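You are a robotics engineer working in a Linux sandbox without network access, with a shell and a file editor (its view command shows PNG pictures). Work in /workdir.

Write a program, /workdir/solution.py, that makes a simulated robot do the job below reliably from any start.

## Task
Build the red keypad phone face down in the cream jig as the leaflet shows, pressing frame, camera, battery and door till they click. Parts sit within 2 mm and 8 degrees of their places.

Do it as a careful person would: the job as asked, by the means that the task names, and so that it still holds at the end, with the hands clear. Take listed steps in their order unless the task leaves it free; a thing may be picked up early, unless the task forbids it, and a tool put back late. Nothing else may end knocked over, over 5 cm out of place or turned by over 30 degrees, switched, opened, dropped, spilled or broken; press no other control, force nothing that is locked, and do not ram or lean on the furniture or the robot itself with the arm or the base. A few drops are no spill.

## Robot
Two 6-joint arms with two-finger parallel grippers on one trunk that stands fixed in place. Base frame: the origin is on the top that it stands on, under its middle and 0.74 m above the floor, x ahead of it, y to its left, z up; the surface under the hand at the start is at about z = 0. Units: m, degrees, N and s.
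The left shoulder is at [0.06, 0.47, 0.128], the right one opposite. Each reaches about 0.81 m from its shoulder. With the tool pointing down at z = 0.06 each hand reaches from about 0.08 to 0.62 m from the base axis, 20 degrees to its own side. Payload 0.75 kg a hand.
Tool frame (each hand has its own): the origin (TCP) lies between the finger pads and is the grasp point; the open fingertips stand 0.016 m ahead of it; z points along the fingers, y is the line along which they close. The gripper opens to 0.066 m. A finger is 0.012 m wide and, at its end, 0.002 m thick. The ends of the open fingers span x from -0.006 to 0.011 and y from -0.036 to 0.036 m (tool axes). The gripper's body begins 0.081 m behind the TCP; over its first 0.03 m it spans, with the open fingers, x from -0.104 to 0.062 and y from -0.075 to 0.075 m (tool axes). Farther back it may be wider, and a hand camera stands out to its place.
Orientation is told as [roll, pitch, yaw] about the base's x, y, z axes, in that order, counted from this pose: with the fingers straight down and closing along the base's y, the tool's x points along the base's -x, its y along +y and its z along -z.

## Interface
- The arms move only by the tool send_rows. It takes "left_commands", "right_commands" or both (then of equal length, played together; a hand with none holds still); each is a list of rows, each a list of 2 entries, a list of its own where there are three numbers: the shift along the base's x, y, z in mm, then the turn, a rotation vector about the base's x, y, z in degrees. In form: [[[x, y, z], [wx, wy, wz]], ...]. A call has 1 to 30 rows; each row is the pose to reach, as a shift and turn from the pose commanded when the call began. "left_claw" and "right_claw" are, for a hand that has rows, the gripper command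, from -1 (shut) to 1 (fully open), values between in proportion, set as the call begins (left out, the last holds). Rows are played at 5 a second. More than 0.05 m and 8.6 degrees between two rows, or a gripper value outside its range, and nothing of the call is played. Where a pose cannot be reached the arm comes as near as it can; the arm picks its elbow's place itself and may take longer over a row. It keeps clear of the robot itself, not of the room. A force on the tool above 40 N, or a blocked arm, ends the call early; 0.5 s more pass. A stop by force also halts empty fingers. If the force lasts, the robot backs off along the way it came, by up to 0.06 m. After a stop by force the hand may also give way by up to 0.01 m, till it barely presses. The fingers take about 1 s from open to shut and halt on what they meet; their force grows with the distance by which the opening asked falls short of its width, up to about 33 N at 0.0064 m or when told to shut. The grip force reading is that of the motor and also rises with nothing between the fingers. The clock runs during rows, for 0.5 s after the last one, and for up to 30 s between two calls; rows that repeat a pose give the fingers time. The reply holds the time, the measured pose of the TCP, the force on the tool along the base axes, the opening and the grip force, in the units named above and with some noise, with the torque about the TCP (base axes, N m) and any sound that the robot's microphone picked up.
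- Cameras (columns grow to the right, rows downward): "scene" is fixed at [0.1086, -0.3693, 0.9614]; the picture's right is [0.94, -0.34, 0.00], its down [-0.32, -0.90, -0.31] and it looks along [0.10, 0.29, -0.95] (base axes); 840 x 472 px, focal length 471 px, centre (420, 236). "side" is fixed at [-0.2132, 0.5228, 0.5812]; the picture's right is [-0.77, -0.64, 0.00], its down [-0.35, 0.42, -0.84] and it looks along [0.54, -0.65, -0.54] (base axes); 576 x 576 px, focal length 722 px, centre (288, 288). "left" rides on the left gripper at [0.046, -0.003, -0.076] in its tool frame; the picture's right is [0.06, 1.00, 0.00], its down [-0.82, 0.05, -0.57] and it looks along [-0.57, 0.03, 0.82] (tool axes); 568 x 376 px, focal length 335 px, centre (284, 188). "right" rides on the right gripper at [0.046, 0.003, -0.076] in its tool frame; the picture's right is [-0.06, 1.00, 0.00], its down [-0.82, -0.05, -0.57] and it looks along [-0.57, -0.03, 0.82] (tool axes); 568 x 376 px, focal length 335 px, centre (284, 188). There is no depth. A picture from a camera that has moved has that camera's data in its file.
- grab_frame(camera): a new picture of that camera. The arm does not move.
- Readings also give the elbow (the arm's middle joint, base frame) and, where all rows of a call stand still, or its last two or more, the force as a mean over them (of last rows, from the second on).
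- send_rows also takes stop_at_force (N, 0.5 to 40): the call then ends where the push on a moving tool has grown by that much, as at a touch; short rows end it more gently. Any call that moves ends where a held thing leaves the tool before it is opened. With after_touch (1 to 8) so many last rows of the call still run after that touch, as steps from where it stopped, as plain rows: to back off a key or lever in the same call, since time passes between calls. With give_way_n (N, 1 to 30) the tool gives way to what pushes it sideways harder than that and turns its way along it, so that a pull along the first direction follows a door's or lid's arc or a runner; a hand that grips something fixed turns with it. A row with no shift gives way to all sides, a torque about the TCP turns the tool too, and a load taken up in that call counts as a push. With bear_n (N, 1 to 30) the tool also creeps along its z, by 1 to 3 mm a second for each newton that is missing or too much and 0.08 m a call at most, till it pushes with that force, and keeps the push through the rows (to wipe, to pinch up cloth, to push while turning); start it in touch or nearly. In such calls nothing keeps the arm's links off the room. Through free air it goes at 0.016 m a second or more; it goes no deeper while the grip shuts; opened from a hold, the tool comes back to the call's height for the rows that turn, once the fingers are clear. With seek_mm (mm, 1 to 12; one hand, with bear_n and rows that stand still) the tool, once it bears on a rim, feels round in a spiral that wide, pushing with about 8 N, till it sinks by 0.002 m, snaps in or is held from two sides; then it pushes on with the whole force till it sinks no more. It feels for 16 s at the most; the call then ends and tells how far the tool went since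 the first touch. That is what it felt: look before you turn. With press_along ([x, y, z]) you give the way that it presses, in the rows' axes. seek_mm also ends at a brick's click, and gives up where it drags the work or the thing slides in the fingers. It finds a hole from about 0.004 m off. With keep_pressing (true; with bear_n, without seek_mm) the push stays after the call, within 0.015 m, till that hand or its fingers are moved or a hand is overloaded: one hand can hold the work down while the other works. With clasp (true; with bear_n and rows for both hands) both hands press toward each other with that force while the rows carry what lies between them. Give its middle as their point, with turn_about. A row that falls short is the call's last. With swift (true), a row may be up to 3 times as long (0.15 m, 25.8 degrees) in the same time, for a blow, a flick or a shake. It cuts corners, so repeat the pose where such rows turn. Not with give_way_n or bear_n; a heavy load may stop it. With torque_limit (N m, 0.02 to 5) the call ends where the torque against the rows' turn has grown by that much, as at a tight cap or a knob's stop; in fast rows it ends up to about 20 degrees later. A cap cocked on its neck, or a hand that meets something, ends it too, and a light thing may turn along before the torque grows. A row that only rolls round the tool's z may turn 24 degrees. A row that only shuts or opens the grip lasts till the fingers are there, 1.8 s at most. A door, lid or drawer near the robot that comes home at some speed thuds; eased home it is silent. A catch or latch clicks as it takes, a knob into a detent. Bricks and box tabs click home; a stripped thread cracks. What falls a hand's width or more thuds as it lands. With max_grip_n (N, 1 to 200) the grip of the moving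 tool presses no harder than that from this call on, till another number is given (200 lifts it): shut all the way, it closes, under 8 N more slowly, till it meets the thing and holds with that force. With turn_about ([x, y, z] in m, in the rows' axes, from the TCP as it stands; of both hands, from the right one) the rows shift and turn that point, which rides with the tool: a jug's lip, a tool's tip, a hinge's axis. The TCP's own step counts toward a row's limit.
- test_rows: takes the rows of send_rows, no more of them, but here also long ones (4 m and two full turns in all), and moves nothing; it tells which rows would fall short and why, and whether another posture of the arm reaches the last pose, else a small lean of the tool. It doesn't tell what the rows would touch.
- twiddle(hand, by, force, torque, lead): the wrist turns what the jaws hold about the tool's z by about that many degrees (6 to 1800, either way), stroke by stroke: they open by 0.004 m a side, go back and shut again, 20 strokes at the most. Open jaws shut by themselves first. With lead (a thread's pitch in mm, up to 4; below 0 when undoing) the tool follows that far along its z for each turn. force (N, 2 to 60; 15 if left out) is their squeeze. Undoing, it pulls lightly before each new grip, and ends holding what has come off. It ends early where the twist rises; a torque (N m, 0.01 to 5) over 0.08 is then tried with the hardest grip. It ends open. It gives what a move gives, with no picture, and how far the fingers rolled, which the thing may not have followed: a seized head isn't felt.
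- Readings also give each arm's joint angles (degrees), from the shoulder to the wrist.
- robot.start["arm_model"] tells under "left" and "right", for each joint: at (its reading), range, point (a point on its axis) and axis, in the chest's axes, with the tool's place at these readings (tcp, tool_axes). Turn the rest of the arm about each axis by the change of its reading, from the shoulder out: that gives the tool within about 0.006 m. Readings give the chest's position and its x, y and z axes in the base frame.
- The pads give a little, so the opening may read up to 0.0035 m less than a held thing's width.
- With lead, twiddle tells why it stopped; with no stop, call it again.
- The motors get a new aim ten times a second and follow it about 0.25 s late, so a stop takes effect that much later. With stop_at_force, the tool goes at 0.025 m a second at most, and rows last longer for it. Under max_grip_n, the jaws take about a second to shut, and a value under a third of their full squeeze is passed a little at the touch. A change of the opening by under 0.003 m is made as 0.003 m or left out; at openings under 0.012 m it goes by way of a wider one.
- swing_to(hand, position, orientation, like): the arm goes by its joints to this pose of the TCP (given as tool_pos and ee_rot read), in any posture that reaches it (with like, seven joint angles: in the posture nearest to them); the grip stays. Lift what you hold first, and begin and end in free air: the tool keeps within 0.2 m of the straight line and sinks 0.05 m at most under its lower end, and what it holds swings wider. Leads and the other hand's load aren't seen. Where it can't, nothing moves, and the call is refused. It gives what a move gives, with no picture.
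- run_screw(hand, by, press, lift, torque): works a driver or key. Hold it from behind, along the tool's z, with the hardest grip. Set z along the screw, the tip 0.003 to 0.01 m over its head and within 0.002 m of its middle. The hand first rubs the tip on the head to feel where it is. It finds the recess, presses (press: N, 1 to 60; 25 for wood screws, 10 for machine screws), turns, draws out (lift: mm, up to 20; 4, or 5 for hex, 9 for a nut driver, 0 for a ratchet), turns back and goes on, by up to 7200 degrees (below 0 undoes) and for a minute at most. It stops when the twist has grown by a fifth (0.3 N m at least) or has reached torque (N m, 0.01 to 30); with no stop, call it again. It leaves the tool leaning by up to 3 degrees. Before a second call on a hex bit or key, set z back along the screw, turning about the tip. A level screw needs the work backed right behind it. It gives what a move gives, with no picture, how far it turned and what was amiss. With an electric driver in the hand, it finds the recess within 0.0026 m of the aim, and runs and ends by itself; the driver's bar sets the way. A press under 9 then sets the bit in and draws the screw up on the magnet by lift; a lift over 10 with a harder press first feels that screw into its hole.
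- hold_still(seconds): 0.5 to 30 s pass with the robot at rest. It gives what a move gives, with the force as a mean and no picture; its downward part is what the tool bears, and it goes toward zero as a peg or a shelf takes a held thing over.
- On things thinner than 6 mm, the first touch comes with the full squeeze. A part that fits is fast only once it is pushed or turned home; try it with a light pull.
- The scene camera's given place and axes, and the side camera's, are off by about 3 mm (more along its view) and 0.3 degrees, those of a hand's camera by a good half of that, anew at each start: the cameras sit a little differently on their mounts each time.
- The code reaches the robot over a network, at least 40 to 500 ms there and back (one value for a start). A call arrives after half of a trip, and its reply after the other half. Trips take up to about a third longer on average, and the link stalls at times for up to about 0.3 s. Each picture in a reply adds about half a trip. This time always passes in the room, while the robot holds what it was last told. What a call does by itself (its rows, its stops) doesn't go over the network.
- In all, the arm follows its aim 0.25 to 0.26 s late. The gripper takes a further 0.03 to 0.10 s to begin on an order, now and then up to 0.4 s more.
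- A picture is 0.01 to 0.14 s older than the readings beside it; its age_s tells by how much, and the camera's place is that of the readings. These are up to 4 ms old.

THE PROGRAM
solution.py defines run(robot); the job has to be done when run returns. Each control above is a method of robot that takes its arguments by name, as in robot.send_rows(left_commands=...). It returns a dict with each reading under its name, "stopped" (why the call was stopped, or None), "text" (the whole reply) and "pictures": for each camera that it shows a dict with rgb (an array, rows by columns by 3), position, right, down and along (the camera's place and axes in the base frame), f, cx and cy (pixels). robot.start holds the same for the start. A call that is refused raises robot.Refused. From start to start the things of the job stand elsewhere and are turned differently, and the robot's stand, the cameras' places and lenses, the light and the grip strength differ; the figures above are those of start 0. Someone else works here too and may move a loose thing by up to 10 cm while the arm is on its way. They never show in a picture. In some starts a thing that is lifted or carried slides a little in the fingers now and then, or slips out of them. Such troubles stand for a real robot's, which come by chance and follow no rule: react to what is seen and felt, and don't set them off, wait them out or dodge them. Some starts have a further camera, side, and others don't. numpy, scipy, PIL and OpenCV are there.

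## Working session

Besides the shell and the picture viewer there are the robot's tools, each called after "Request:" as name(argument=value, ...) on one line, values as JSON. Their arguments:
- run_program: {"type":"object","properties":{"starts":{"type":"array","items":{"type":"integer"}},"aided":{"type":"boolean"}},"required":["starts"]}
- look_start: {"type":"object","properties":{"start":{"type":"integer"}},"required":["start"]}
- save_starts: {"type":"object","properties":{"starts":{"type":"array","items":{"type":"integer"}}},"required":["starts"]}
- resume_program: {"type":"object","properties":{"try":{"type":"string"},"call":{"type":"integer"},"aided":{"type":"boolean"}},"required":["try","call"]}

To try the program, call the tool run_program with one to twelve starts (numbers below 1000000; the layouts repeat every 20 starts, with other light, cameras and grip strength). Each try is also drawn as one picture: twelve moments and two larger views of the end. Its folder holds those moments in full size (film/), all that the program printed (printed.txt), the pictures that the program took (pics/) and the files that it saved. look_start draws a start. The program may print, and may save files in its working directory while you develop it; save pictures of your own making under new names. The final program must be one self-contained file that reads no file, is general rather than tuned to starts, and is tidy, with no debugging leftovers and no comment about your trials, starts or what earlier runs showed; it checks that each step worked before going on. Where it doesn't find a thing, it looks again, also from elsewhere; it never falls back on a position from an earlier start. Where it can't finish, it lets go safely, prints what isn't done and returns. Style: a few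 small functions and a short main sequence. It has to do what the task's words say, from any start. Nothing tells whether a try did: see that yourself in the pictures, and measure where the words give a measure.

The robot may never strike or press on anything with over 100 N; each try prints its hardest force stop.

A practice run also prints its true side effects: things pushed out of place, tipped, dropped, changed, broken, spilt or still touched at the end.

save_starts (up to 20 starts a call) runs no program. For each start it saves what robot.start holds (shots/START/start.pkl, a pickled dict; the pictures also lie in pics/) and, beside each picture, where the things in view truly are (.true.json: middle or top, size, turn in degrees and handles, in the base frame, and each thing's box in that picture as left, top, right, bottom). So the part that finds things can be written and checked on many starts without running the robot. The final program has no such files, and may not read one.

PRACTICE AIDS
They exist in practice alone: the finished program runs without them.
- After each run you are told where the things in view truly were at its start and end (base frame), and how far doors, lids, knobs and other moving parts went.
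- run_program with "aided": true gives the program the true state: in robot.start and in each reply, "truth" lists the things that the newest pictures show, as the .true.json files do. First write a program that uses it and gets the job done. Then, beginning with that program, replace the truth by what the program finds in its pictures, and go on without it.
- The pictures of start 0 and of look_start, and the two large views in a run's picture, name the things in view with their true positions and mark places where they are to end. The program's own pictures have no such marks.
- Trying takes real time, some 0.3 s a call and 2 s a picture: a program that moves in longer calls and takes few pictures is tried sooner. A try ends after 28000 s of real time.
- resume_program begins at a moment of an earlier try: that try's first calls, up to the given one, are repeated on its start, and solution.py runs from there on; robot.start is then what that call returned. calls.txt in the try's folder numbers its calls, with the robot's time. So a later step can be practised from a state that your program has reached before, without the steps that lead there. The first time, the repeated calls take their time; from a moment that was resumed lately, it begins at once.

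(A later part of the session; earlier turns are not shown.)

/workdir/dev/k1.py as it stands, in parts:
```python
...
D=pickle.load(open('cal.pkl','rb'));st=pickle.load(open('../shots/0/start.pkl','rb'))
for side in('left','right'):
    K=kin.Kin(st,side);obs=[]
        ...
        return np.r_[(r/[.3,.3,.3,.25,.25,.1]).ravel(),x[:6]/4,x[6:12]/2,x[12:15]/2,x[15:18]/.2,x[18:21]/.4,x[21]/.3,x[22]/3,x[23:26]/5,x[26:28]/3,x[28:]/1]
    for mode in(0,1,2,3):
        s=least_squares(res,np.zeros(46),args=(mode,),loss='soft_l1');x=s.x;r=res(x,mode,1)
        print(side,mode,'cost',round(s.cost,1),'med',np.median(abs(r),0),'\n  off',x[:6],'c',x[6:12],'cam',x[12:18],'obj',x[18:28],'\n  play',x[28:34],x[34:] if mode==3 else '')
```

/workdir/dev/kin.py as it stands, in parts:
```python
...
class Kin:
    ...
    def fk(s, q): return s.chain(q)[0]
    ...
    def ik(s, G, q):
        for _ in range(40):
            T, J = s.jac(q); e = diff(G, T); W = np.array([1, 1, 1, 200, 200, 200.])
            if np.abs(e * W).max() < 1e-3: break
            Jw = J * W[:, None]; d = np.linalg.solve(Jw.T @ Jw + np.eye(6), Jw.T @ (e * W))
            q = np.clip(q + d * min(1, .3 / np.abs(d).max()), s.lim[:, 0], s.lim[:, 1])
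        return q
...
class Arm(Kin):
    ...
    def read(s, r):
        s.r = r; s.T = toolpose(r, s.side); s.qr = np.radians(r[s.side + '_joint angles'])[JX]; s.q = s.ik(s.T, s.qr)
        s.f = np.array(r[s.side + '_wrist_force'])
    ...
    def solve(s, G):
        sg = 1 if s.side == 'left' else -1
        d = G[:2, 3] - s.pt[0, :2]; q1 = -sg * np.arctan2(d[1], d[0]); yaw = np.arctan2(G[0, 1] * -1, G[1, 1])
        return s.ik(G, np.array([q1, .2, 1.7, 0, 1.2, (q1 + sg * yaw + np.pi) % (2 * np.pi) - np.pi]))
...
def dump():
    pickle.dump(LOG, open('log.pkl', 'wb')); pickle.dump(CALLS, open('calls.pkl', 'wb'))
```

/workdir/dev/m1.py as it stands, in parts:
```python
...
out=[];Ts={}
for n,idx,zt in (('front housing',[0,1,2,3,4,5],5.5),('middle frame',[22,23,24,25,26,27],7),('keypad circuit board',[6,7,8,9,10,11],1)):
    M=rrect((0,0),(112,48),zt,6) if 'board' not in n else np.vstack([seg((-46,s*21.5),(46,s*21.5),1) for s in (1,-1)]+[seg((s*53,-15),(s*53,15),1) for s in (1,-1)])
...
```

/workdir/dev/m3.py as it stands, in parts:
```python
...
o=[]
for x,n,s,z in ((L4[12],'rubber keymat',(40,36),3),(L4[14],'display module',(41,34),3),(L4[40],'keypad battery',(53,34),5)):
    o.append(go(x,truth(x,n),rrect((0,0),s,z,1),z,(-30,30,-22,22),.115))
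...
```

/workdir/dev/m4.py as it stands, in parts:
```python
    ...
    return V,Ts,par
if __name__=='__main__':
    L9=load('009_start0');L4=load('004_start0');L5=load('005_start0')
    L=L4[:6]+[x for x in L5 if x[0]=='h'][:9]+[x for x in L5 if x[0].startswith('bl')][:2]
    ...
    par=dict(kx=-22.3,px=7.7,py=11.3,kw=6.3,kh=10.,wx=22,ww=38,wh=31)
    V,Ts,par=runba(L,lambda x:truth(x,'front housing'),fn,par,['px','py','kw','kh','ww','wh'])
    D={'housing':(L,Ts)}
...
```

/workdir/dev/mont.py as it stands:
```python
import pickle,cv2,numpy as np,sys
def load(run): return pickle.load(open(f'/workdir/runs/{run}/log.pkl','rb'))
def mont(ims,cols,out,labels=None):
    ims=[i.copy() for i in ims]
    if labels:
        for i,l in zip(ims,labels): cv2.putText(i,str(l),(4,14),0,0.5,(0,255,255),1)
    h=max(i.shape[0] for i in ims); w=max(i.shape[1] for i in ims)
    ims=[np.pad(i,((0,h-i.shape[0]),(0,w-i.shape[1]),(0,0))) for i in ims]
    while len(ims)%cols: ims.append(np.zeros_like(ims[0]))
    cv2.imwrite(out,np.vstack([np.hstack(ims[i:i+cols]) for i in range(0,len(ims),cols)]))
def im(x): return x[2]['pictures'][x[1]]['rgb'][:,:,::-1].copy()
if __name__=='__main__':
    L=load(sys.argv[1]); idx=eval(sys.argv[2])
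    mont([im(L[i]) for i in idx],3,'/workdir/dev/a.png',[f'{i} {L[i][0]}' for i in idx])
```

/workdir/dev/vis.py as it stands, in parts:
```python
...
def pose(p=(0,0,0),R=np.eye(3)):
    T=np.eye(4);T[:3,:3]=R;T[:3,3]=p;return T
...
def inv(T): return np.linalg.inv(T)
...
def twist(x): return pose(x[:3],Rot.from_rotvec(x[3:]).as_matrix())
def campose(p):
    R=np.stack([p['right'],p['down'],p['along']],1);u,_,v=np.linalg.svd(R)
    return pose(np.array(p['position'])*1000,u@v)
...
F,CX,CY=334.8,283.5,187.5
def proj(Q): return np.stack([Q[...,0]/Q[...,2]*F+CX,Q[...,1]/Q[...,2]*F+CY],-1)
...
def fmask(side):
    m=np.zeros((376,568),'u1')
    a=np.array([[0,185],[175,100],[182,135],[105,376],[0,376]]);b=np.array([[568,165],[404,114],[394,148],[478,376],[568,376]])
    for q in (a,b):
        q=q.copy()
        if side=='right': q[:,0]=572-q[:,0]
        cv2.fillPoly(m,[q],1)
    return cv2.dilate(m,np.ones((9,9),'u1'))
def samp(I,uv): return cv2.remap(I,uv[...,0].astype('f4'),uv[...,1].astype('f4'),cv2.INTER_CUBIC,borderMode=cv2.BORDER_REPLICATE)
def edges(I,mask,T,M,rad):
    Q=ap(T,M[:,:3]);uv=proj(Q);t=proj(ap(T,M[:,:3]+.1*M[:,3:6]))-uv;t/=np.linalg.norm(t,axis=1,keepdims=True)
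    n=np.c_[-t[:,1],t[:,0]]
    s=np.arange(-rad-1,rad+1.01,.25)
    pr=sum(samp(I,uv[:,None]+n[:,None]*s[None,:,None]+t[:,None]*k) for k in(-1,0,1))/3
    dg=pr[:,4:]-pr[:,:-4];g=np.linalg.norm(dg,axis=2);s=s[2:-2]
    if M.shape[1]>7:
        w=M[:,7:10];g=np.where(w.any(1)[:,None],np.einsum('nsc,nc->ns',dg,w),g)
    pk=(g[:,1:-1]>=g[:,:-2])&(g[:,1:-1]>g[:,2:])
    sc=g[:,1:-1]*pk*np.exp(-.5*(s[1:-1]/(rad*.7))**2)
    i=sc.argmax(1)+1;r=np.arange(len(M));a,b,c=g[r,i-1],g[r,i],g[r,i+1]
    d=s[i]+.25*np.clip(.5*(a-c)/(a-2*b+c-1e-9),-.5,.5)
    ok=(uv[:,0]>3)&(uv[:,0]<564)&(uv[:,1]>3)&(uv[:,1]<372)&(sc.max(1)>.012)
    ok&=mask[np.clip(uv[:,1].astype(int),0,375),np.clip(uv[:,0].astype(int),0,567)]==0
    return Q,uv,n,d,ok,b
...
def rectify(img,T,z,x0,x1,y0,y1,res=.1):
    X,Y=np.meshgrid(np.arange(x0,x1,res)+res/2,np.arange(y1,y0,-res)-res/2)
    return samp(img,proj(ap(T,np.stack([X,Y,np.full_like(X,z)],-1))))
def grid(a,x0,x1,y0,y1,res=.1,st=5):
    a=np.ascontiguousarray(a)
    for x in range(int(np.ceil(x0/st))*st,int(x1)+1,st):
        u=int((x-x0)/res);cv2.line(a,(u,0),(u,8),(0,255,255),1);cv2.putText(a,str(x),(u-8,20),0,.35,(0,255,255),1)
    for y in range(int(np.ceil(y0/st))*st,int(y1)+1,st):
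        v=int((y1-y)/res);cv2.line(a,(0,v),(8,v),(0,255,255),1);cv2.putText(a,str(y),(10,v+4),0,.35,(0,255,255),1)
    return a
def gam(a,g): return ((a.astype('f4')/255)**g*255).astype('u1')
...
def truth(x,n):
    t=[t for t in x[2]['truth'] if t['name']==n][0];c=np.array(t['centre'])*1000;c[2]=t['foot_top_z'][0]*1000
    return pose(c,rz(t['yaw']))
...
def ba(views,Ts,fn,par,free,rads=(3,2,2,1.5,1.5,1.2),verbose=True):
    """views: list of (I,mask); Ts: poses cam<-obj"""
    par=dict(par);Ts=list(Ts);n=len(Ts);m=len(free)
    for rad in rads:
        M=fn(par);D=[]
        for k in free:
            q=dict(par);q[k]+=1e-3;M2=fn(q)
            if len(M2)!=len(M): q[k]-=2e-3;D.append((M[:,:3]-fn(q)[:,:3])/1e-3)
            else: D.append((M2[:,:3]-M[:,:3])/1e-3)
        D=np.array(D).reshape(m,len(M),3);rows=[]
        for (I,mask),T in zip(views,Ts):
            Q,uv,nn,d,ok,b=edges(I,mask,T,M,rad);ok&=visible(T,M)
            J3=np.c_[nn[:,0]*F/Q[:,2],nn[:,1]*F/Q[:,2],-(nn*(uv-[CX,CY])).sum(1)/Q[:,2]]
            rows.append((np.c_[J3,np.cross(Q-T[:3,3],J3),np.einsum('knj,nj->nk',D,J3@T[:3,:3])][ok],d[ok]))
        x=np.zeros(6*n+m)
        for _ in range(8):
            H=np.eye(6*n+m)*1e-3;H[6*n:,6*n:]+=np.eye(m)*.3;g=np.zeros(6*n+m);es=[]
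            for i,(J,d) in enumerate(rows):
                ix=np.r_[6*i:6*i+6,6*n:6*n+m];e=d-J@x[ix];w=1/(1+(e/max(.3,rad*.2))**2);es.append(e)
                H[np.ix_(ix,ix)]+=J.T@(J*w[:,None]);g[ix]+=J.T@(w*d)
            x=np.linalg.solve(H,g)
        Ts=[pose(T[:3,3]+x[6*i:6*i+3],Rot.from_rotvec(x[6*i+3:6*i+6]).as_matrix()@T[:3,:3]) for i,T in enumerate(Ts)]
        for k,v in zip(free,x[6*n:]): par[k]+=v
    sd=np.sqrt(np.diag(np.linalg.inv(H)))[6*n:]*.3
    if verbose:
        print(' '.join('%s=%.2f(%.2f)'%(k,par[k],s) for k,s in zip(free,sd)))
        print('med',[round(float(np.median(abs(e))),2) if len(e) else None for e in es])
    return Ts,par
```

```bash
cd /workdir/dev && python3 - <<'E'
s=open('k1.py').read()
s=s.replace("for mode in(0,1,2,3):","for mode in(0,):").replace("loss='soft_l1'","loss='cauchy'").replace("for side in('left','right')","for side in('right',)")+"        print(np.c_[r,np.degrees([o[1] for o in obs])])\n"
exec(s)
E
```

```text
right 0 cost 50.0 med [0.08 0.12 0.13 0.06 0.12 0.05] 
  off [-2.34  0.17 -0.07  6.37  0.57 -5.21] c [-0.  0.  0. -0.  0.  0.] cam [-0.62 -0.72  1.66  0.1  -0.08 -0.05] obj [ 0.    0.    0.    0.    0.    0.61  5.46 -0.93  0.29 -0.61] 
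  play [0. 0. 0. 0. 0. 0.] 
[[  0.05  -0.02   0.04  -0.03   0.11   0.05  69.    47.24  47.31  -7.27 105.7  -21.51]
 [ -0.13   0.12   0.13   0.11   0.21   0.    65.5   30.61  80.48  -0.25  71.3  -24.54]
 [ -0.04 -17.81  -0.82   2.38   2.96  -1.34  56.9   16.29 114.72  33.31  29.67 -59.64]
 [-29.13  16.7   15.47  -2.05   8.55  -7.76  86.91  33.36  84.73 -32.8   65.48 101.31]
 [ -4.34   0.03   9.26  -0.03   7.47  -0.05  69.57  30.47  81.14  -0.11  70.99  24.72]
 [ -0.07  -0.08   0.09  -0.    -0.04  -0.03  62.93  34.01  72.98  -0.25  74.46 -71.92]
 [  0.08  -0.07  -0.03   0.06   0.09  -0.03  62.91  20.21  85.39  -0.19  76.4  -26.9 ]
 [  0.04  -0.62  -0.14   0.01   0.12   0.02  61.05  44.62  55.11   8.03  97.72 -27.62]
 [  0.09   0.37   0.01   0.12   0.02   0.07  74.01  34.15  75.37 -17.32  78.52 -13.  ]]
```

```bash
cd /workdir/dev && cat > m5.py <<'E'
from vis import *
from scipy.optimize import least_squares
np.set_printoptions(precision=2,suppress=True,linewidth=200)
L=[x for x in load('009_start0') if x[0]=='claw'];st=pickle.load(open('../shots/0/start.pkl','rb'))
def X0(st,side):
    m=st['arm_model'][side];return inv(pose(np.array(st[side+'_tool_pos'])*1000,Rot.from_matrix(np.array(m['tool_axes']).T).as_matrix()))@campose(st['pictures'][side])
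X=X0(st,'left');print(X);print(X0(st,'right'))
def line(a,b,n):
    a,b=np.array(a,float),np.array(b,float);t=(np.arange(n)+.5)/n
    return np.c_[a+(b-a)*t[:,None],np.tile((b-a)/np.linalg.norm(b-a),(n,1))]
def fing(p,w):
    o=[]
    for s in(1,-1):
        y=w/2+p[0];A=np.array([p[1],s*y,16]);B=np.array([p[2],s*y,16]);Cc=np.array([p[3],s*(y+p[4]),-34]);O=np.array([p[1],s*(y+p[5]),16]);E=np.array([p[6],s*(y+p[7]),-14])
        for a,b,n in((A+(B-A)*.15,A+(B-A)*.85,6),(B+(Cc-B)*.04,Cc,20),(O+(E-O)*.05,E,16)): o.append(line(a,b,n))
    return np.vstack(o)
def bp(uv,Xc,y):
    d=Xc[:3,:3]@np.array([(uv[0]-CX)/F,(uv[1]-CY)/F,1]);return Xc[:3,3]+d*(y-Xc[1,3])/d[1]
Xc=X@twist(np.r_[-1.62,-.4,2.94,np.radians([-.12,-.06,-.04])])
for uv in((173,104),(178,135),(105,376)): print(bp(uv,Xc,-33))
for uv in((406,118),(398,148),(478,376)): print(bp(uv,Xc,33))
a=im(L[0]);b=im(L[4])
mont([cv2.resize(gam(a[80:200,100:220],.6),None,fx=4,fy=4,interpolation=cv2.INTER_CUBIC),cv2.resize(gam(a[90:210,370:490],.6),None,fx=4,fy=4,interpolation=cv2.INTER_CUBIC),cv2.resize(gam(b[90:210,230:350],.6),None,fx=4,fy=4,interpolation=cv2.INTER_CUBIC)],3,'a.png')
E
python3 m5.py
```

```text
[[  0.06  -0.82  -0.57  46.15]
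 [  1.     0.05   0.03  -2.65]
 [  0.    -0.58   0.82 -76.12]
 [  0.     0.     0.     1.  ]]
[[ -0.06  -0.82  -0.57  46.25]
 [  1.    -0.05  -0.03   3.04]
 [  0.    -0.58   0.82 -76.27]
 [  0.     0.     0.     1.  ]]
[  7.98 -33.    16.14]
[ -1.97 -33.    16.93]
[-20.91 -33.   -43.35]
[ 7.89 33.   16.31]
[-1.53 33.   15.76]
[-13.09  33.   -44.96]
```

View /workdir/dev/a.png

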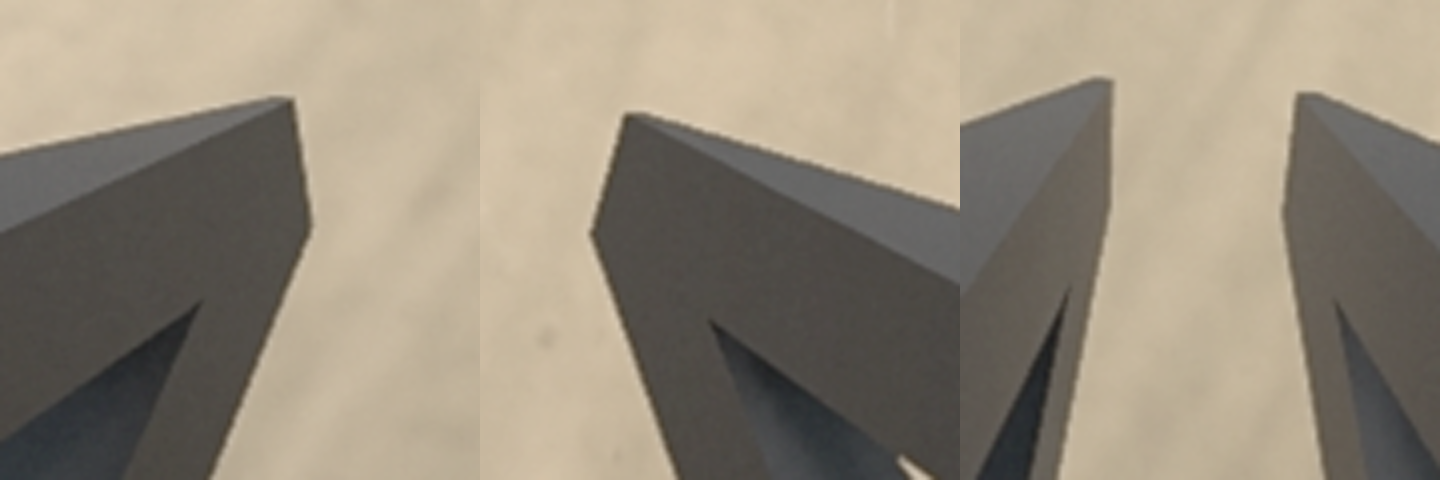

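```bash
cd /workdir/dev && cat > calcam.py <<'E'
from vis import *
import kin
np.set_printoptions(precision=2,suppress=True,linewidth=200)
st=pickle.load(open('/workdir/shots/0/start.pkl','rb'))
K={s:kin.Kin(st,s) for s in('left','right')}
X0={s:inv(K[s].T0)@campose(st['pictures'][s]) for s in K}
CAL={'left':np.array([-1.53,-.16,.05,2.85,.95,3.09,-1.62,-.4,2.94,-.12,-.06,-.04]),'right':np.array([-2.34,.17,-.07,6.37,.57,-5.21,-.62,-.72,1.66,.1,-.08,-.05])}
def getq(x):
    s=x[1];return K[s].ik(campose(x[2]['pictures'][s])@inv(X0[s]),np.radians(x[3][s+'_joint angles'])[kin.JX])
def camw(s,q,c): return K[s].fk(q+np.radians(c[:6]))@X0[s]@twist(np.r_[c[6:9],np.radians(c[9:])])
E
cat > m6.py <<'E'
from calcam import *
L=load('004_start0');L9=load('009_start0');o=[];o2=[]
for i,n,z in((28,'camera module',5),(30,'microphone',3),(32,'earpiece',3),(34,'loudspeaker',5),(36,'vibration motor',3),(38,'sim card',1)):
    for k,oo in((0,o),(1,o2)):
        x=L[i+k];T=inv(camw(x[1],getq(x),CAL[x[1]]))@truth(x,n)
        oo.append(grid(rectify(im(x),T,z,-15,15,-13,13,.125),-15,15,-13,13,.125))
x=L[20];T=inv(camw(x[1],getq(x),CAL[x[1]]))@truth(x,'battery door')
x2=L9[50];T2=inv(camw(x2[1],getq(x2),CAL[x2[1]]))@truth(x2,'battery door')
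d=np.hstack([grid(rectify(im(x),T,8,-60,60,-28,28,1/6),-60,60,-28,28,1/6),cv2.resize(gam(im(L9[57])[100:212,170:410],.6),None,fx=3,fy=3,interpolation=cv2.INTER_CUBIC)])
cv2.imwrite('a.png',np.vstack([np.hstack(o),np.hstack(o2),d]))
E
python3 m6.py
```

```text
(no output)
```

View /workdir/dev/a.png

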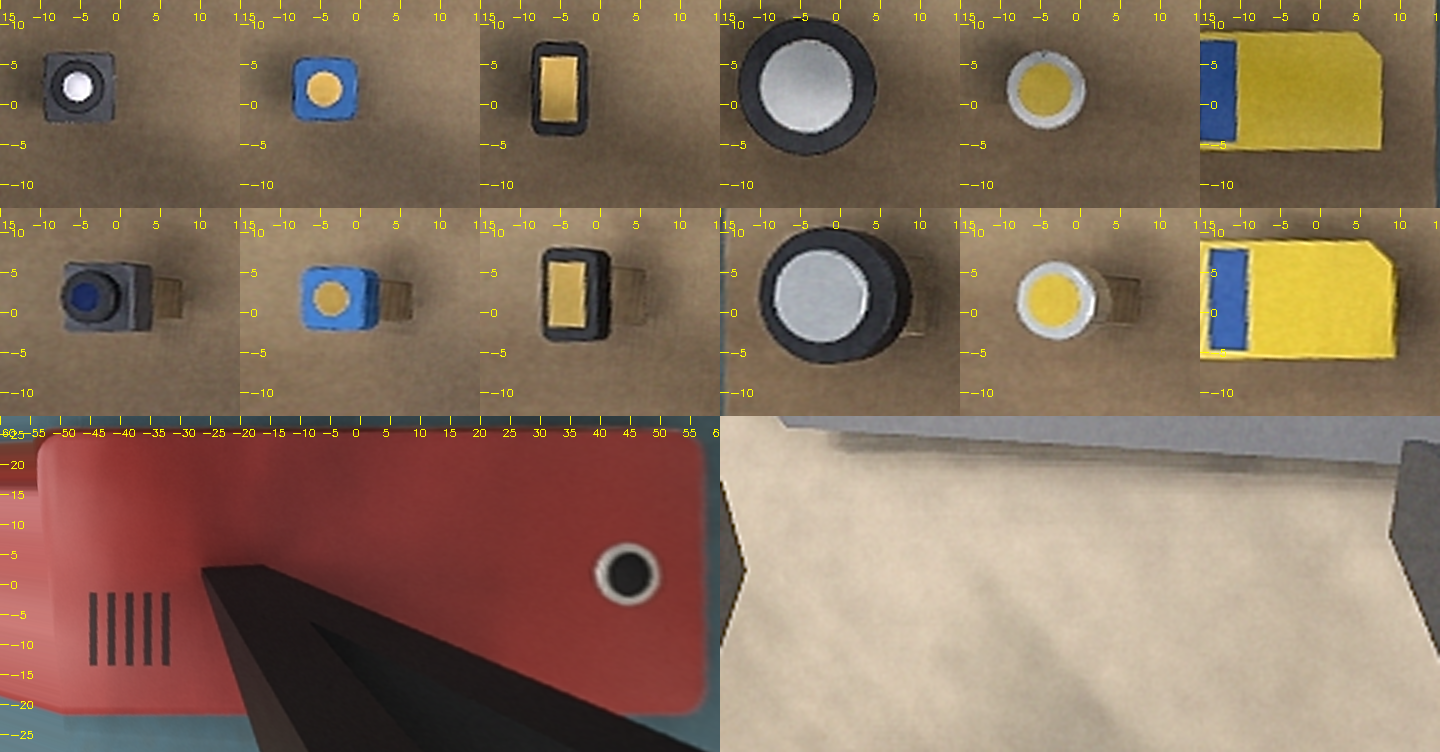

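```bash
mkdir -p /workdir/src && cd /workdir/src && cat > a_geo.py <<'E'
"""Builds the keypad phone in its jig.  Lengths are in mm, poses are 4 x 4 matrices."""
import cv2
import numpy as np
from scipy.spatial.transform import Rotation

RAD = np.pi / 180


class Trouble(Exception):
    """A step that could not be done."""


# ---------------------------------------------------------------- poses

def pose(place=(0, 0, 0), turn=np.eye(3)):
    T = np.eye(4)
    T[:3, :3], T[:3, 3] = turn, place
    return T


def flat(x=0, y=0, z=0, yaw=0):
    c, s = np.cos(yaw * RAD), np.sin(yaw * RAD)
    return pose((x, y, z), [[c, -s, 0], [s, c, 0], [0, 0, 1]])


def nudge(v):
    """Pose from a shift and a rotation vector in degrees."""
    return pose(v[:3], cv2.Rodrigues(np.array(v[3:6], float) * RAD)[0])


def gap(A, B):
    """Shift and rotation vector in degrees that lead from pose B to pose A."""
    turn = Rotation.from_matrix(A[:3, :3] @ B[:3, :3].T).as_rotvec(degrees=True)
    return np.r_[A[:3, 3] - B[:3, 3], turn]


def inv(T):
    return pose(-T[:3, 3] @ T[:3, :3], T[:3, :3].T)


def carry(T, points):
    return np.asarray(points, float) @ T[:3, :3].T + T[:3, 3]


def heading(T):
    return np.arctan2(T[1, 0], T[0, 0]) / RAD


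def raised(T, by):
    return flat(z=by) @ T


def wrap(angle, period=360):
    return (angle + period / 2) % period - period / 2


def norm(v):
    return np.linalg.norm(v, axis=-1)


# ---------------------------------------------------------------- edges of things
# An edge sample is a row: point, height of the point when its side faces the camera,
# direction along the edge (counter-clockwise), and the colour change from inside to outside.

LIGHTER, DARKER = (1, 1, 1), (-1, -1, -1)
FROM_RED, TO_RED, FROM_GOLD, FROM_BLUE = (-1, 1, .3), (1, -.5, -.5), (-.6, -1, .6), (1, .3, -.6)


def samples(points, directions, change, foot=None):
    change = np.tile(np.array(change) / norm(change), (len(points), 1))
    low = points[:, 2] if foot is None else np.full(len(points), foot)
    return np.c_[points, low, directions / norm(directions)[:, None], change]


def line(a, b, change, foot=None, count=None):
    a, b = np.array(a, float), np.array(b, float)
    count = count or max(2, round(norm(b - a) / 1.6))
    steps = (np.arange(count)[:, None] + .5) / count
    return samples(a + (b - a) * steps, np.tile(b - a, (count, 1)), change, foot)


def disc(x, y, z, radius, change, foot=None, count=16):
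    a = (np.arange(count) + .5) * 2 * np.pi / count
    c, s = np.cos(a), np.sin(a)
    return samples(np.c_[x + radius * c, y + radius * s, z + 0 * a], np.c_[-s, c, 0 * a], change, foot)


def panel(x, y, z, length, width, change, corner=.6, foot=None):
    a, b, c = length / 2, width / 2, corner
    sides = [((c - a, -b), (a - c, -b)), ((a, c - b), (a, b - c)), ((a - c, b), (c - a, b)), ((-a, b - c), (-a, c - b))]
    rows = [line((x + p[0], y + p[1], z), (x + q[0], y + q[1], z), change, foot) for p, q in sides]
    if corner > 3:
        ring = disc(x, y, z, corner, change, foot)
        ring[:, :2] += np.sign(ring[:, :2] - (x, y)) * (a - c, b - c)
        rows.append(ring)
    return np.vstack(rows)

E
cd /workdir/dev && cat > gba.py <<'E'
import sys;sys.path.insert(0,'/workdir/src')
from calcam import *
import a_geo as g
from a_geo import panel,disc,line,LIGHTER,DARKER,FROM_RED,TO_RED,FROM_GOLD,FROM_BLUE
V=np.vstack
MOD={
'jig':(dict(L=146,W=70,r=5.2,sx=67.5,sy=29,sr=2.75,sz=1),lambda p:V([panel(0,0,0,p['L'],p['W'],(-1,-.6,-.3),p['r'])]+[disc(p['sx']*i,p['sy']*j,p['sz'],p['sr'],(1,0,-1),count=12) for i in(1,-1) for j in(1,-1)])),
'front housing':(dict(kx=-22.2,px=7.67,py=11.3,kw=6.2,kh=9.9,zk=1.5,wx=21.9,ww=37.8,wh=30.7,zw=1.5,L=112,W=48,r=5.5,zt=5),lambda p:V([panel(p['kx']+p['px']*i,p['py']*j,p['zk'],p['kw'],p['kh'],(1,0,0),1.5) for i in range(-2,3) for j in(-1,0,1)]+[panel(p['wx'],0,p['zw'],p['ww'],p['wh'],TO_RED),panel(0,0,p['zt'],p['L'],p['W'],FROM_RED,p['r'],0)])),
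'rubber keymat':(dict(L=40,W=36,z=3,dx=-4,px=7.7,py=11.3,dr=1.4,bx=14.8,br=5,dz=3),lambda p:V([panel(0,0,p['z'],p['L'],p['W'],DARKER,2,p['z'])]+[disc(p['dx']+p['px']*(i-1.5),p['py']*j,p['dz'],p['dr'],LIGHTER,count=6) for i in range(4) for j in(-1,0,1)]+[disc(p['bx'],0,p['dz'],p['br'],(1,1,.5))])),
'display module':(dict(L=41,W=34,z=3,ox=-8,oy=9,oz=3),lambda p:V([panel(0,0,p['z'],p['L'],p['W'],DARKER,1.5,0),line((-19,-p['oy'],p['oz']),(-9,-p['oy'],p['oz']),(0,.5,1)),line((p['ox'],-8,p['oz']),(p['ox'],8,p['oz']),(0,.5,1)),line((-9,p['oy'],p['oz']),(-19,p['oy'],p['oz']),(0,.5,1))])),
'keypad circuit board':(dict(a=53,b=21.5,c=16,z=1,sx=22.5,sl=28,sw=38,sz=2.5,cx=-19,cl=14,cw=16,cz=2,n0=-44,n1=47.5,ux=-50,ul=6,uw=8,uz=3),lambda p:V([line((-43,-p['b'],p['z']),(46,-p['b'],p['z']),(1,-1,0),0),line((46,p['b'],p['z']),(-43,p['b'],p['z']),(1,-1,0),0),line((p['a'],-15,p['z']),(p['a'],15,p['z']),(1,-1,0),0),line((-p['a'],15,p['z']),(-p['a'],5,p['z']),(1,-1,0),0),line((-p['a'],-5,p['z']),(-p['a'],-15,p['z']),(1,-1,0),0),
   line((p['n0'],21,p['z']),(p['n0'],17,p['z']),(1,-1,0),0),line((p['n0'],-17,p['z']),(p['n0'],-21,p['z']),(1,-1,0),0),line((p['n1'],17,p['z']),(p['n1'],21,p['z']),(1,-1,0),0),line((p['n1'],-21,p['z']),(p['n1'],-17,p['z']),(1,-1,0),0),
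   line((-52,-p['c'],p['z']),(-45,-p['c'],p['z']),(1,-1,0),0),line((-45,p['c'],p['z']),(-52,p['c'],p['z']),(1,-1,0),0),line((48,-p['c'],p['z']),(52,-p['c'],p['z']),(1,-1,0),0),line((52,p['c'],p['z']),(48,p['c'],p['z']),(1,-1,0),0),
   panel(p['sx'],0,p['sz'],p['sl'],p['sw'],DARKER),panel(p['cx'],0,p['cz'],p['cl'],p['cw'],(0,1,0),foot=p['z']),panel(p['ux'],0,p['uz'],p['ul'],p['uw'],DARKER)])),
'middle frame':(dict(L=112,W=48,r=5.5,zt=5,zb=0,hx=0,hl=30.5,hw=20.5,hz=6,il=26.5,iw=17.5,iz=5,cx=-5,cp=3,cy=2.54,cl=3.4,cw=1.7,cz=5,bx=27,by=10,bp=3.7,bz=7),lambda p:V([panel(0,0,p['zt'],p['L'],p['W'],LIGHTER,p['r'],p['zb']),panel(p['hx'],0,p['hz'],p['hl'],p['hw'],DARKER,2),panel(p['hx'],0,p['iz'],p['il'],p['iw'],LIGHTER,3)]+[panel(p['cx']+i*p['cp'],j*p['cy'],p['cz'],p['cl'],p['cw'],(-1,-.8,-.2),.3) for i in(-1,1) for j in(-1,0,1)]+[disc(p['bx'],p['by']+j*p['bp'],p['bz'],1,(-1,-.8,-.2),count=4) for j in(-1,0,1)])),
'battery door':(dict(L=112,W=48,r=5.5,zt=6,zb=0,lx=42,ro=5.3,ri=3.7,z=8,gx=-42,gp=3,gy=-9,gl=12,gw=1.2,gz=8),lambda p:V([panel(0,0,p['zt'],p['L'],p['W'],FROM_RED,p['r'],p['zb']),disc(p['lx'],0,p['z'],p['ro'],(0,-1,-1)),disc(p['lx'],0,p['z'],p['ri'],LIGHTER)]+[panel(p['gx']+i*p['gp'],p['gy'],p['gz'],p['gw'],p['gl'],(1,0,0),.3) for i in range(-2,3)])),
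'keypad battery':(dict(x0=-26.5,x1=22,x2=26.5,W=34,z=5,gx=24.8,gy=9.5,gp=3.5,gl=3.2,gw=2.3,gz=5),lambda p:V([line((-25,-p['W']/2,p['z']),(21,-p['W']/2,p['z']),DARKER),line((21,p['W']/2,p['z']),(-25,p['W']/2,p['z']),DARKER),line((p['x1'],-16,p['z']),(p['x1'],16,p['z']),DARKER),line((p['x0'],16,p['z']),(p['x0'],-16,p['z']),DARKER),line((p['x2'],-16,p['z']),(p['x2'],3,p['z']),(1,.6,0),0)]+[panel(p['gx'],p['gy']+j*p['gp'],p['gz'],p['gl'],p['gw'],(-1,-.8,-.2),.4) for j in(-1,0,1)])),
'sim card':(dict(L=25,W=15,z=.8,bx=-8.7,bl=5.3,bw=12.6,bz=.8),lambda p:V([panel(0,0,p['z'],p['L'],p['W'],FROM_GOLD,2.9,0),panel(p['bx'],0,p['bz'],p['bl'],p['bw'],FROM_BLUE)])),
'loudspeaker':(dict(R=8.8,z=4.5,r=5.9,dz=5),lambda p:V([disc(0,0,p['z'],p['R'],(1,.7,.3),0,28),disc(0,0,p['dz'],p['r'],DARKER,count=24)])),
'vibration motor':(dict(R=5,z=3,r=3.4,dz=3),lambda p:V([disc(0,0,p['z'],p['R'],(-.5,-.8,-1),count=20),disc(0,0,p['dz'],p['r'],(-.2,0,1))])),
'microphone':(dict(L=8,W=8,z=3,r=2.25,dz=3),lambda p:V([panel(0,0,p['z'],p['L'],p['W'],FROM_BLUE,1.4,0),disc(0,0,p['dz'],p['r'],(-1,-.2,1),count=12)])),
'earpiece':(dict(L=7,W=12,z=3,l=4.5,w=8.4,dz=3),lambda p:V([panel(0,0,p['z'],p['L'],p['W'],(1,.7,.3),1.4,0),panel(0,0,p['dz'],p['l'],p['w'],(-1,-.8,-.2))])),
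'camera module':(dict(L=9,W=9,z=4,r=1.9,dz=6,R=3.5,bz=6),lambda p:V([panel(0,0,p['z'],p['L'],p['W'],(1,.5,-.3),.8,0),disc(0,0,p['dz'],p['r'],(0,0,-1),count=12),disc(0,0,p['bz'],p['R'],LIGHTER)])),
}
def pts(T,M):
    c=inv(T)[:3,3];f=((c[:2]-M[:,:2])*np.c_[M[:,5],-M[:,4]]).sum(1)>0
    P=M[:,:3].copy();P[f,2]=M[f,3];return P
def edges2(I,mask,T,M,rad):
    P=pts(T,M);Q=ap(T,P);uv=proj(Q);t=proj(ap(T,P+.1*M[:,4:7]))-uv;t/=np.linalg.norm(t,axis=1,keepdims=True)
    n=np.c_[t[:,1],-t[:,0]]*-1*np.sign(inv(T)[2,3]);s=np.arange(-rad-1,rad+1.01,.25)
    pr=sum(samp(I,uv[:,None]+n[:,None]*s[None,:,None]+t[:,None]*k) for k in(-.8,0,.8))/3
    pr=np.einsum('nsc,nc->ns',pr,M[:,7:10]);gq=pr[:,4:]-pr[:,:-4];s=s[2:-2]
    pk=(gq[:,1:-1]>=gq[:,:-2])&(gq[:,1:-1]>gq[:,2:]);sc=gq[:,1:-1]*pk*np.exp(-.5*(s[1:-1]/(rad*.7))**2)
    i=sc.argmax(1)+1;r=np.arange(len(M));a,b,c=gq[r,i-1],gq[r,i],gq[r,i+1]
    d=s[i]+.25*np.clip(.5*(a-c)/(a-2*b+c-1e-9),-.5,.5)
    ok=(uv[:,0]>3)&(uv[:,0]<564)&(uv[:,1]>3)&(uv[:,1]<372)&(sc.max(1)>.015)&(Q[:,2]>20)
    ok&=mask[np.clip(uv[:,1].astype(int),0,375),np.clip(uv[:,0].astype(int),0,567)]==0
    return Q,uv,n,d,ok
L4,L5,L9=load('004_start0'),load('005_start0'),load('009_start0')
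HR=['front housing','rubber keymat','display module','keypad circuit board'];SR=['keypad battery','sim card','loudspeaker','vibration motor','microphone','earpiece','camera module']
views=[]
for i,x in enumerate(L4): views.append((x,['jig','middle frame']+SR+(HR if i<10 else HR[:2])+(['battery door'] if i<20 else [])))
for x in L5:
    if x[0]=='h' or x[0]=='bl t0 1': views.append((x,['jig','battery door']+HR+SR))
for i,x in enumerate(L9):
    if x[0]!='claw': views.append((x,['jig','middle frame','battery door']+SR+(HR if i<3 else [])))
TR={t['name']:t for t in L4[0][2]['truth']}
for c in('scene','side'):
    import json
    for t in json.load(open(f'/workdir/shots/0/pics/000_{c}.true.json'))['things']: TR[t['name']]=t
W0={n:(pose([TR[n]['centre'][0]*1000,TR[n]['centre'][1]*1000,TR[n]['foot_top_z'][0]*1000],rz(TR[n]['yaw'])) if n!='jig' else pose([261,10,11],rz(-89.5))) for n in MOD}
if __name__=='__main__':
  names=list(MOD);par={n:dict(MOD[n][0]) for n in MOD};cal={s:CAL[s].copy() for s in CAL};ow={n:np.zeros(4) for n in MOD}
  cal['right'][0]+=-0.3
  VV=[(x[1],getq(x),cv2.GaussianBlur(x[2]['pictures'][x[1]]['rgb'].astype('f4')/255,(0,0),.5),fmask(x[1]),ns) for x,ns in views];jit=np.zeros((len(VV),6))
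  ix={};k=0
  for s in cal: ix[s]=np.arange(k,k+12);k+=12
  for n in names: ix[n]=np.arange(k,k+4+len(par[n]));k+=4+len(par[n])
  NG=k;JS=np.array([.12,.12,.12,.04,.04,.04])
  def Wn(n,w): return pose(W0[n][:3,3]+w[:3],rz(w[3])@W0[n][:3,:3])
  for it,rad in enumerate((24,20,14,10,8,6,4,3,2,2,1.5,1.5,1.5,1.5)):
    Ms={};Ds={}
    for n in names:
        M=MOD[n][1](par[n]);D=[]
        for kk in par[n]:
            for e in(1e-4,-1e-4):
                q=dict(par[n]);q[kk]+=e;M2=MOD[n][1](q)
                if len(M2)==len(M): D.append((M2[:,:4]-M[:,:4])/e);break
        Ms[n]=M;Ds[n]=np.array(D)
    rows=[]
    for vi,(s,q,I,m,ns) in enumerate(VV):
        C=camw(s,q,cal[s])@g.nudge(jit[vi]);B=np.array([g.gap(inv(C)@camw(s,q,cal[s]+np.eye(12)[j]*1e-3)@g.nudge(jit[vi]),np.eye(4))/1e-3 for j in range(12)]).T
        JJ=[];dd=[];tag=[]
        for n in ns:
            if rad>6 and n in('front housing','rubber keymat') : continue
            W=Wn(n,ow[n]);T=inv(C)@W;dist=np.linalg.norm(T[:3,3])
            if T[2,3]<40 or dist>260 or inv(T)[2,3]/dist<.4: continue
            Q,uv,nn,d,ok=edges2(I,m,T,Ms[n],rad)
            if ok.sum()<12: continue
            J3=np.c_[nn[:,0]*F/Q[:,2],nn[:,1]*F/Q[:,2],-(nn*(uv-[CX,CY])).sum(1)/Q[:,2]]
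            Jc=-np.c_[J3,np.cross(Q,J3)*g.RAD];Jw=J3@C[:3,:3].T;Pw=ap(C,Q)-W[:3,3]
            near=pts(T,Ms[n])[:,2]!=Ms[n][:,2];D=Ds[n][:,:,:3].copy();D[:,near,2]=Ds[n][:,near,3]
            J=np.zeros((len(Q),NG+6));J[:,ix[s]]=Jc@B;J[:,NG:]=Jc
            J[:,ix[n]]=np.c_[Jw,np.cross(Pw,Jw)[:,2]*g.RAD,np.einsum('knj,nj->nk',D,J3@T[:3,:3])*(rad<=3)]
            JJ.append(J[ok]);dd.append(d[ok]);tag+=[n]*ok.sum()
        if JJ: rows.append((vi,V(JJ),np.concatenate(dd),np.array(tag)))
    sig=np.ones(NG);cur=np.zeros(NG)
    for s in cal: sig[ix[s]]=[4]*6+[2]*3+[.2]*3;cur[ix[s]]=cal[s]
    for n in names:
        sig[ix[n]]=[.3,.3,.01,.3]+[1.]*len(par[n]) if n!='jig' else [3,3,3,2]+[1.]*len(par[n]);cur[ix[n]]=np.r_[ow[n],np.array(list(par[n].values()))-list(MOD[n][0].values())]
    x=np.zeros(NG);xj=np.zeros((len(VV),6))
    for _ in range(4):
        H=np.diag(1/sig**2);b=-cur/sig**2;st_=[]
        for vi,J,d,tag in rows:
            e=d-J@np.r_[x,xj[vi]];w=1/(1+(e/max(.35,rad*.15))**2)**2/max(.5,rad*.3)**2
            A=J.T@(J*w[:,None]);gg=J.T@(w*d);A[NG:,NG:]+=np.diag(1/JS**2);gg[NG:]-=jit[vi]/JS**2
            Ai=np.linalg.inv(A[NG:,NG:]);H+=A[:NG,:NG]-A[:NG,NG:]@Ai@A[NG:,:NG];b+=gg[:NG]-A[:NG,NG:]@Ai@gg[NG:];st_.append((vi,Ai,gg[NG:],A[NG:,:NG]))
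        x=np.linalg.solve(H,b)
        for vi,Ai,g2,A2 in st_: xj[vi]=Ai@(g2-A2@x)
    jit+=xj
    for s in cal: cal[s]+=x[ix[s]]
    for n in names:
        ow[n]+=x[ix[n][:4]]
        for kk,v in zip(par[n],x[ix[n][4:]]): par[n][kk]+=v
  E={n:np.concatenate([(d-J@np.r_[x,xj[vi]])[tag==n] for vi,J,d,tag in rows]) for n in names};sd=np.sqrt(np.diag(np.linalg.inv(H)))
  print(cal,'jit',jit[[r[0] for r in rows]].std(0))
  for n in names: print(n,len(E[n]),'med %.2f in %.2f'%(np.median(abs(E[n])),(abs(E[n])<.7).mean()),Wn(n,ow[n])[:3,3],' '.join('%s=%.2f%s'%(k,v,'?' if s>.1 else '') for (k,v),s in zip(par[n].items(),sd[ix[n][4:]])))
  pickle.dump((cal,par,{n:Wn(n,ow[n]) for n in names},[camw(v[0],v[1],cal[v[0]])@g.nudge(j) for v,j in zip(VV,jit)]),open('gba.pkl','wb'))
E
time python3 gba.py
```

```text
{'left': array([-1.51,  0.07, -0.14,  2.83,  1.08,  2.96, -1.62, -0.2 ,  2.43, -0.08, -0.  ,  0.  ]), 'right': array([-2.72,  0.03,  0.15,  6.56,  1.  , -5.21,  0.4 , -1.73, -0.42, -0.33, -0.24, -0.19])} jit [0.13 0.11 0.09 0.03 0.04 0.02]
jig 5735 med 0.16 in 0.88 [261.06  10.33  11.09] L=146.01 W=69.98 r=5.19 sx=67.46 sy=28.98 sr=2.85 sz=1.03
front housing 7646 med 0.12 in 0.97 [210.82 177.12  16.01] kx=-22.20 px=7.70 py=11.35 kw=6.33 kh=9.98 zk=1.25 wx=21.93 ww=37.89 wh=30.89 zw=1.11 L=112.06 W=48.07 r=5.46 zt=3.16
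rubber keymat 2228 med 0.15 in 0.95 [284.99 221.32  16.  ] L=40.05 W=36.23 z=2.69 dx=-4.10 px=7.68 py=11.33 dr=1.28 bx=14.59 br=4.96 dz=3.13
display module 752 med 0.12 in 0.98 [292.05 145.71  15.99] L=40.95 W=34.04 z=2.69 ox=-7.94 oy=9.09 oz=2.94
keypad circuit board 1054 med 0.11 in 0.99 [368.01 192.13  16.  ] a=53.03 b=21.40 c=16.00 z=0.60? sx=22.04 sl=27.91 sw=37.99 sz=2.28? cx=-19.00 cl=13.98 cw=15.97 cz=1.90? n0=-44.04 n1=47.50 ux=-49.52 ul=5.89 uw=7.88 uz=2.39?
middle frame 2959 med 0.14 in 0.90 [ 234.11 -360.84   -0.  ] L=114.57? W=48.64 r=5.48? zt=4.53? zb=-0.59? hx=1.38 hl=31.23 hw=19.94 hz=6.20? il=25.81 iw=17.48 iz=6.08? cx=-4.59 cp=3.04 cy=2.53 cl=3.25 cw=1.48 cz=4.81? bx=27.96 by=10.58 bp=3.85 bz=6.83?
battery door 1335 med 0.13 in 0.94 [390.36  31.07  -0.  ] L=109.92? W=48.03 r=5.38? zt=5.80? zb=0.08 lx=42.66? ro=4.91 ri=3.71 z=7.48? gx=-42.46? gp=2.98 gy=-9.03 gl=12.05 gw=1.30 gz=7.77
keypad battery 526 med 0.12 in 0.93 [ 361.66 -133.15   16.  ] x0=-26.51? x1=21.93? x2=26.66? W=33.78 z=3.96 gx=25.12? gy=9.52 gp=3.49 gl=3.26 gw=2.35 gz=4.42?
sim card 513 med 0.14 in 0.93 [ 305.25 -210.03   16.  ] L=25.12 W=15.08 z=0.13 bx=-8.56 bl=5.05 bw=13.07 bz=0.09
loudspeaker 541 med 0.33 in 0.71 [ 271.88 -110.81   16.  ] R=8.87 z=2.99? r=6.01 dz=3.93
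vibration motor 316 med 0.17 in 0.75 [ 289.35 -162.71   16.  ] R=4.81 z=2.69 r=3.33 dz=2.84
microphone 157 med 0.17 in 0.87 [ 217.7  -181.53   16.  ] L=7.97? W=8.07? z=2.59? r=2.18 dz=2.83
earpiece 194 med 0.19 in 0.88 [ 201.79 -134.47   16.  ] L=6.12? W=11.78? z=3.34? l=4.38? w=8.30? dz=3.11
camera module 476 med 0.44 in 0.67 [ 233.64 -228.8    16.  ] L=9.05 W=9.14 z=3.65? r=1.69 dz=5.79? R=3.54 bz=4.99
real	0m19.223s
user	0m22.259s
sys	0m0.667s
```

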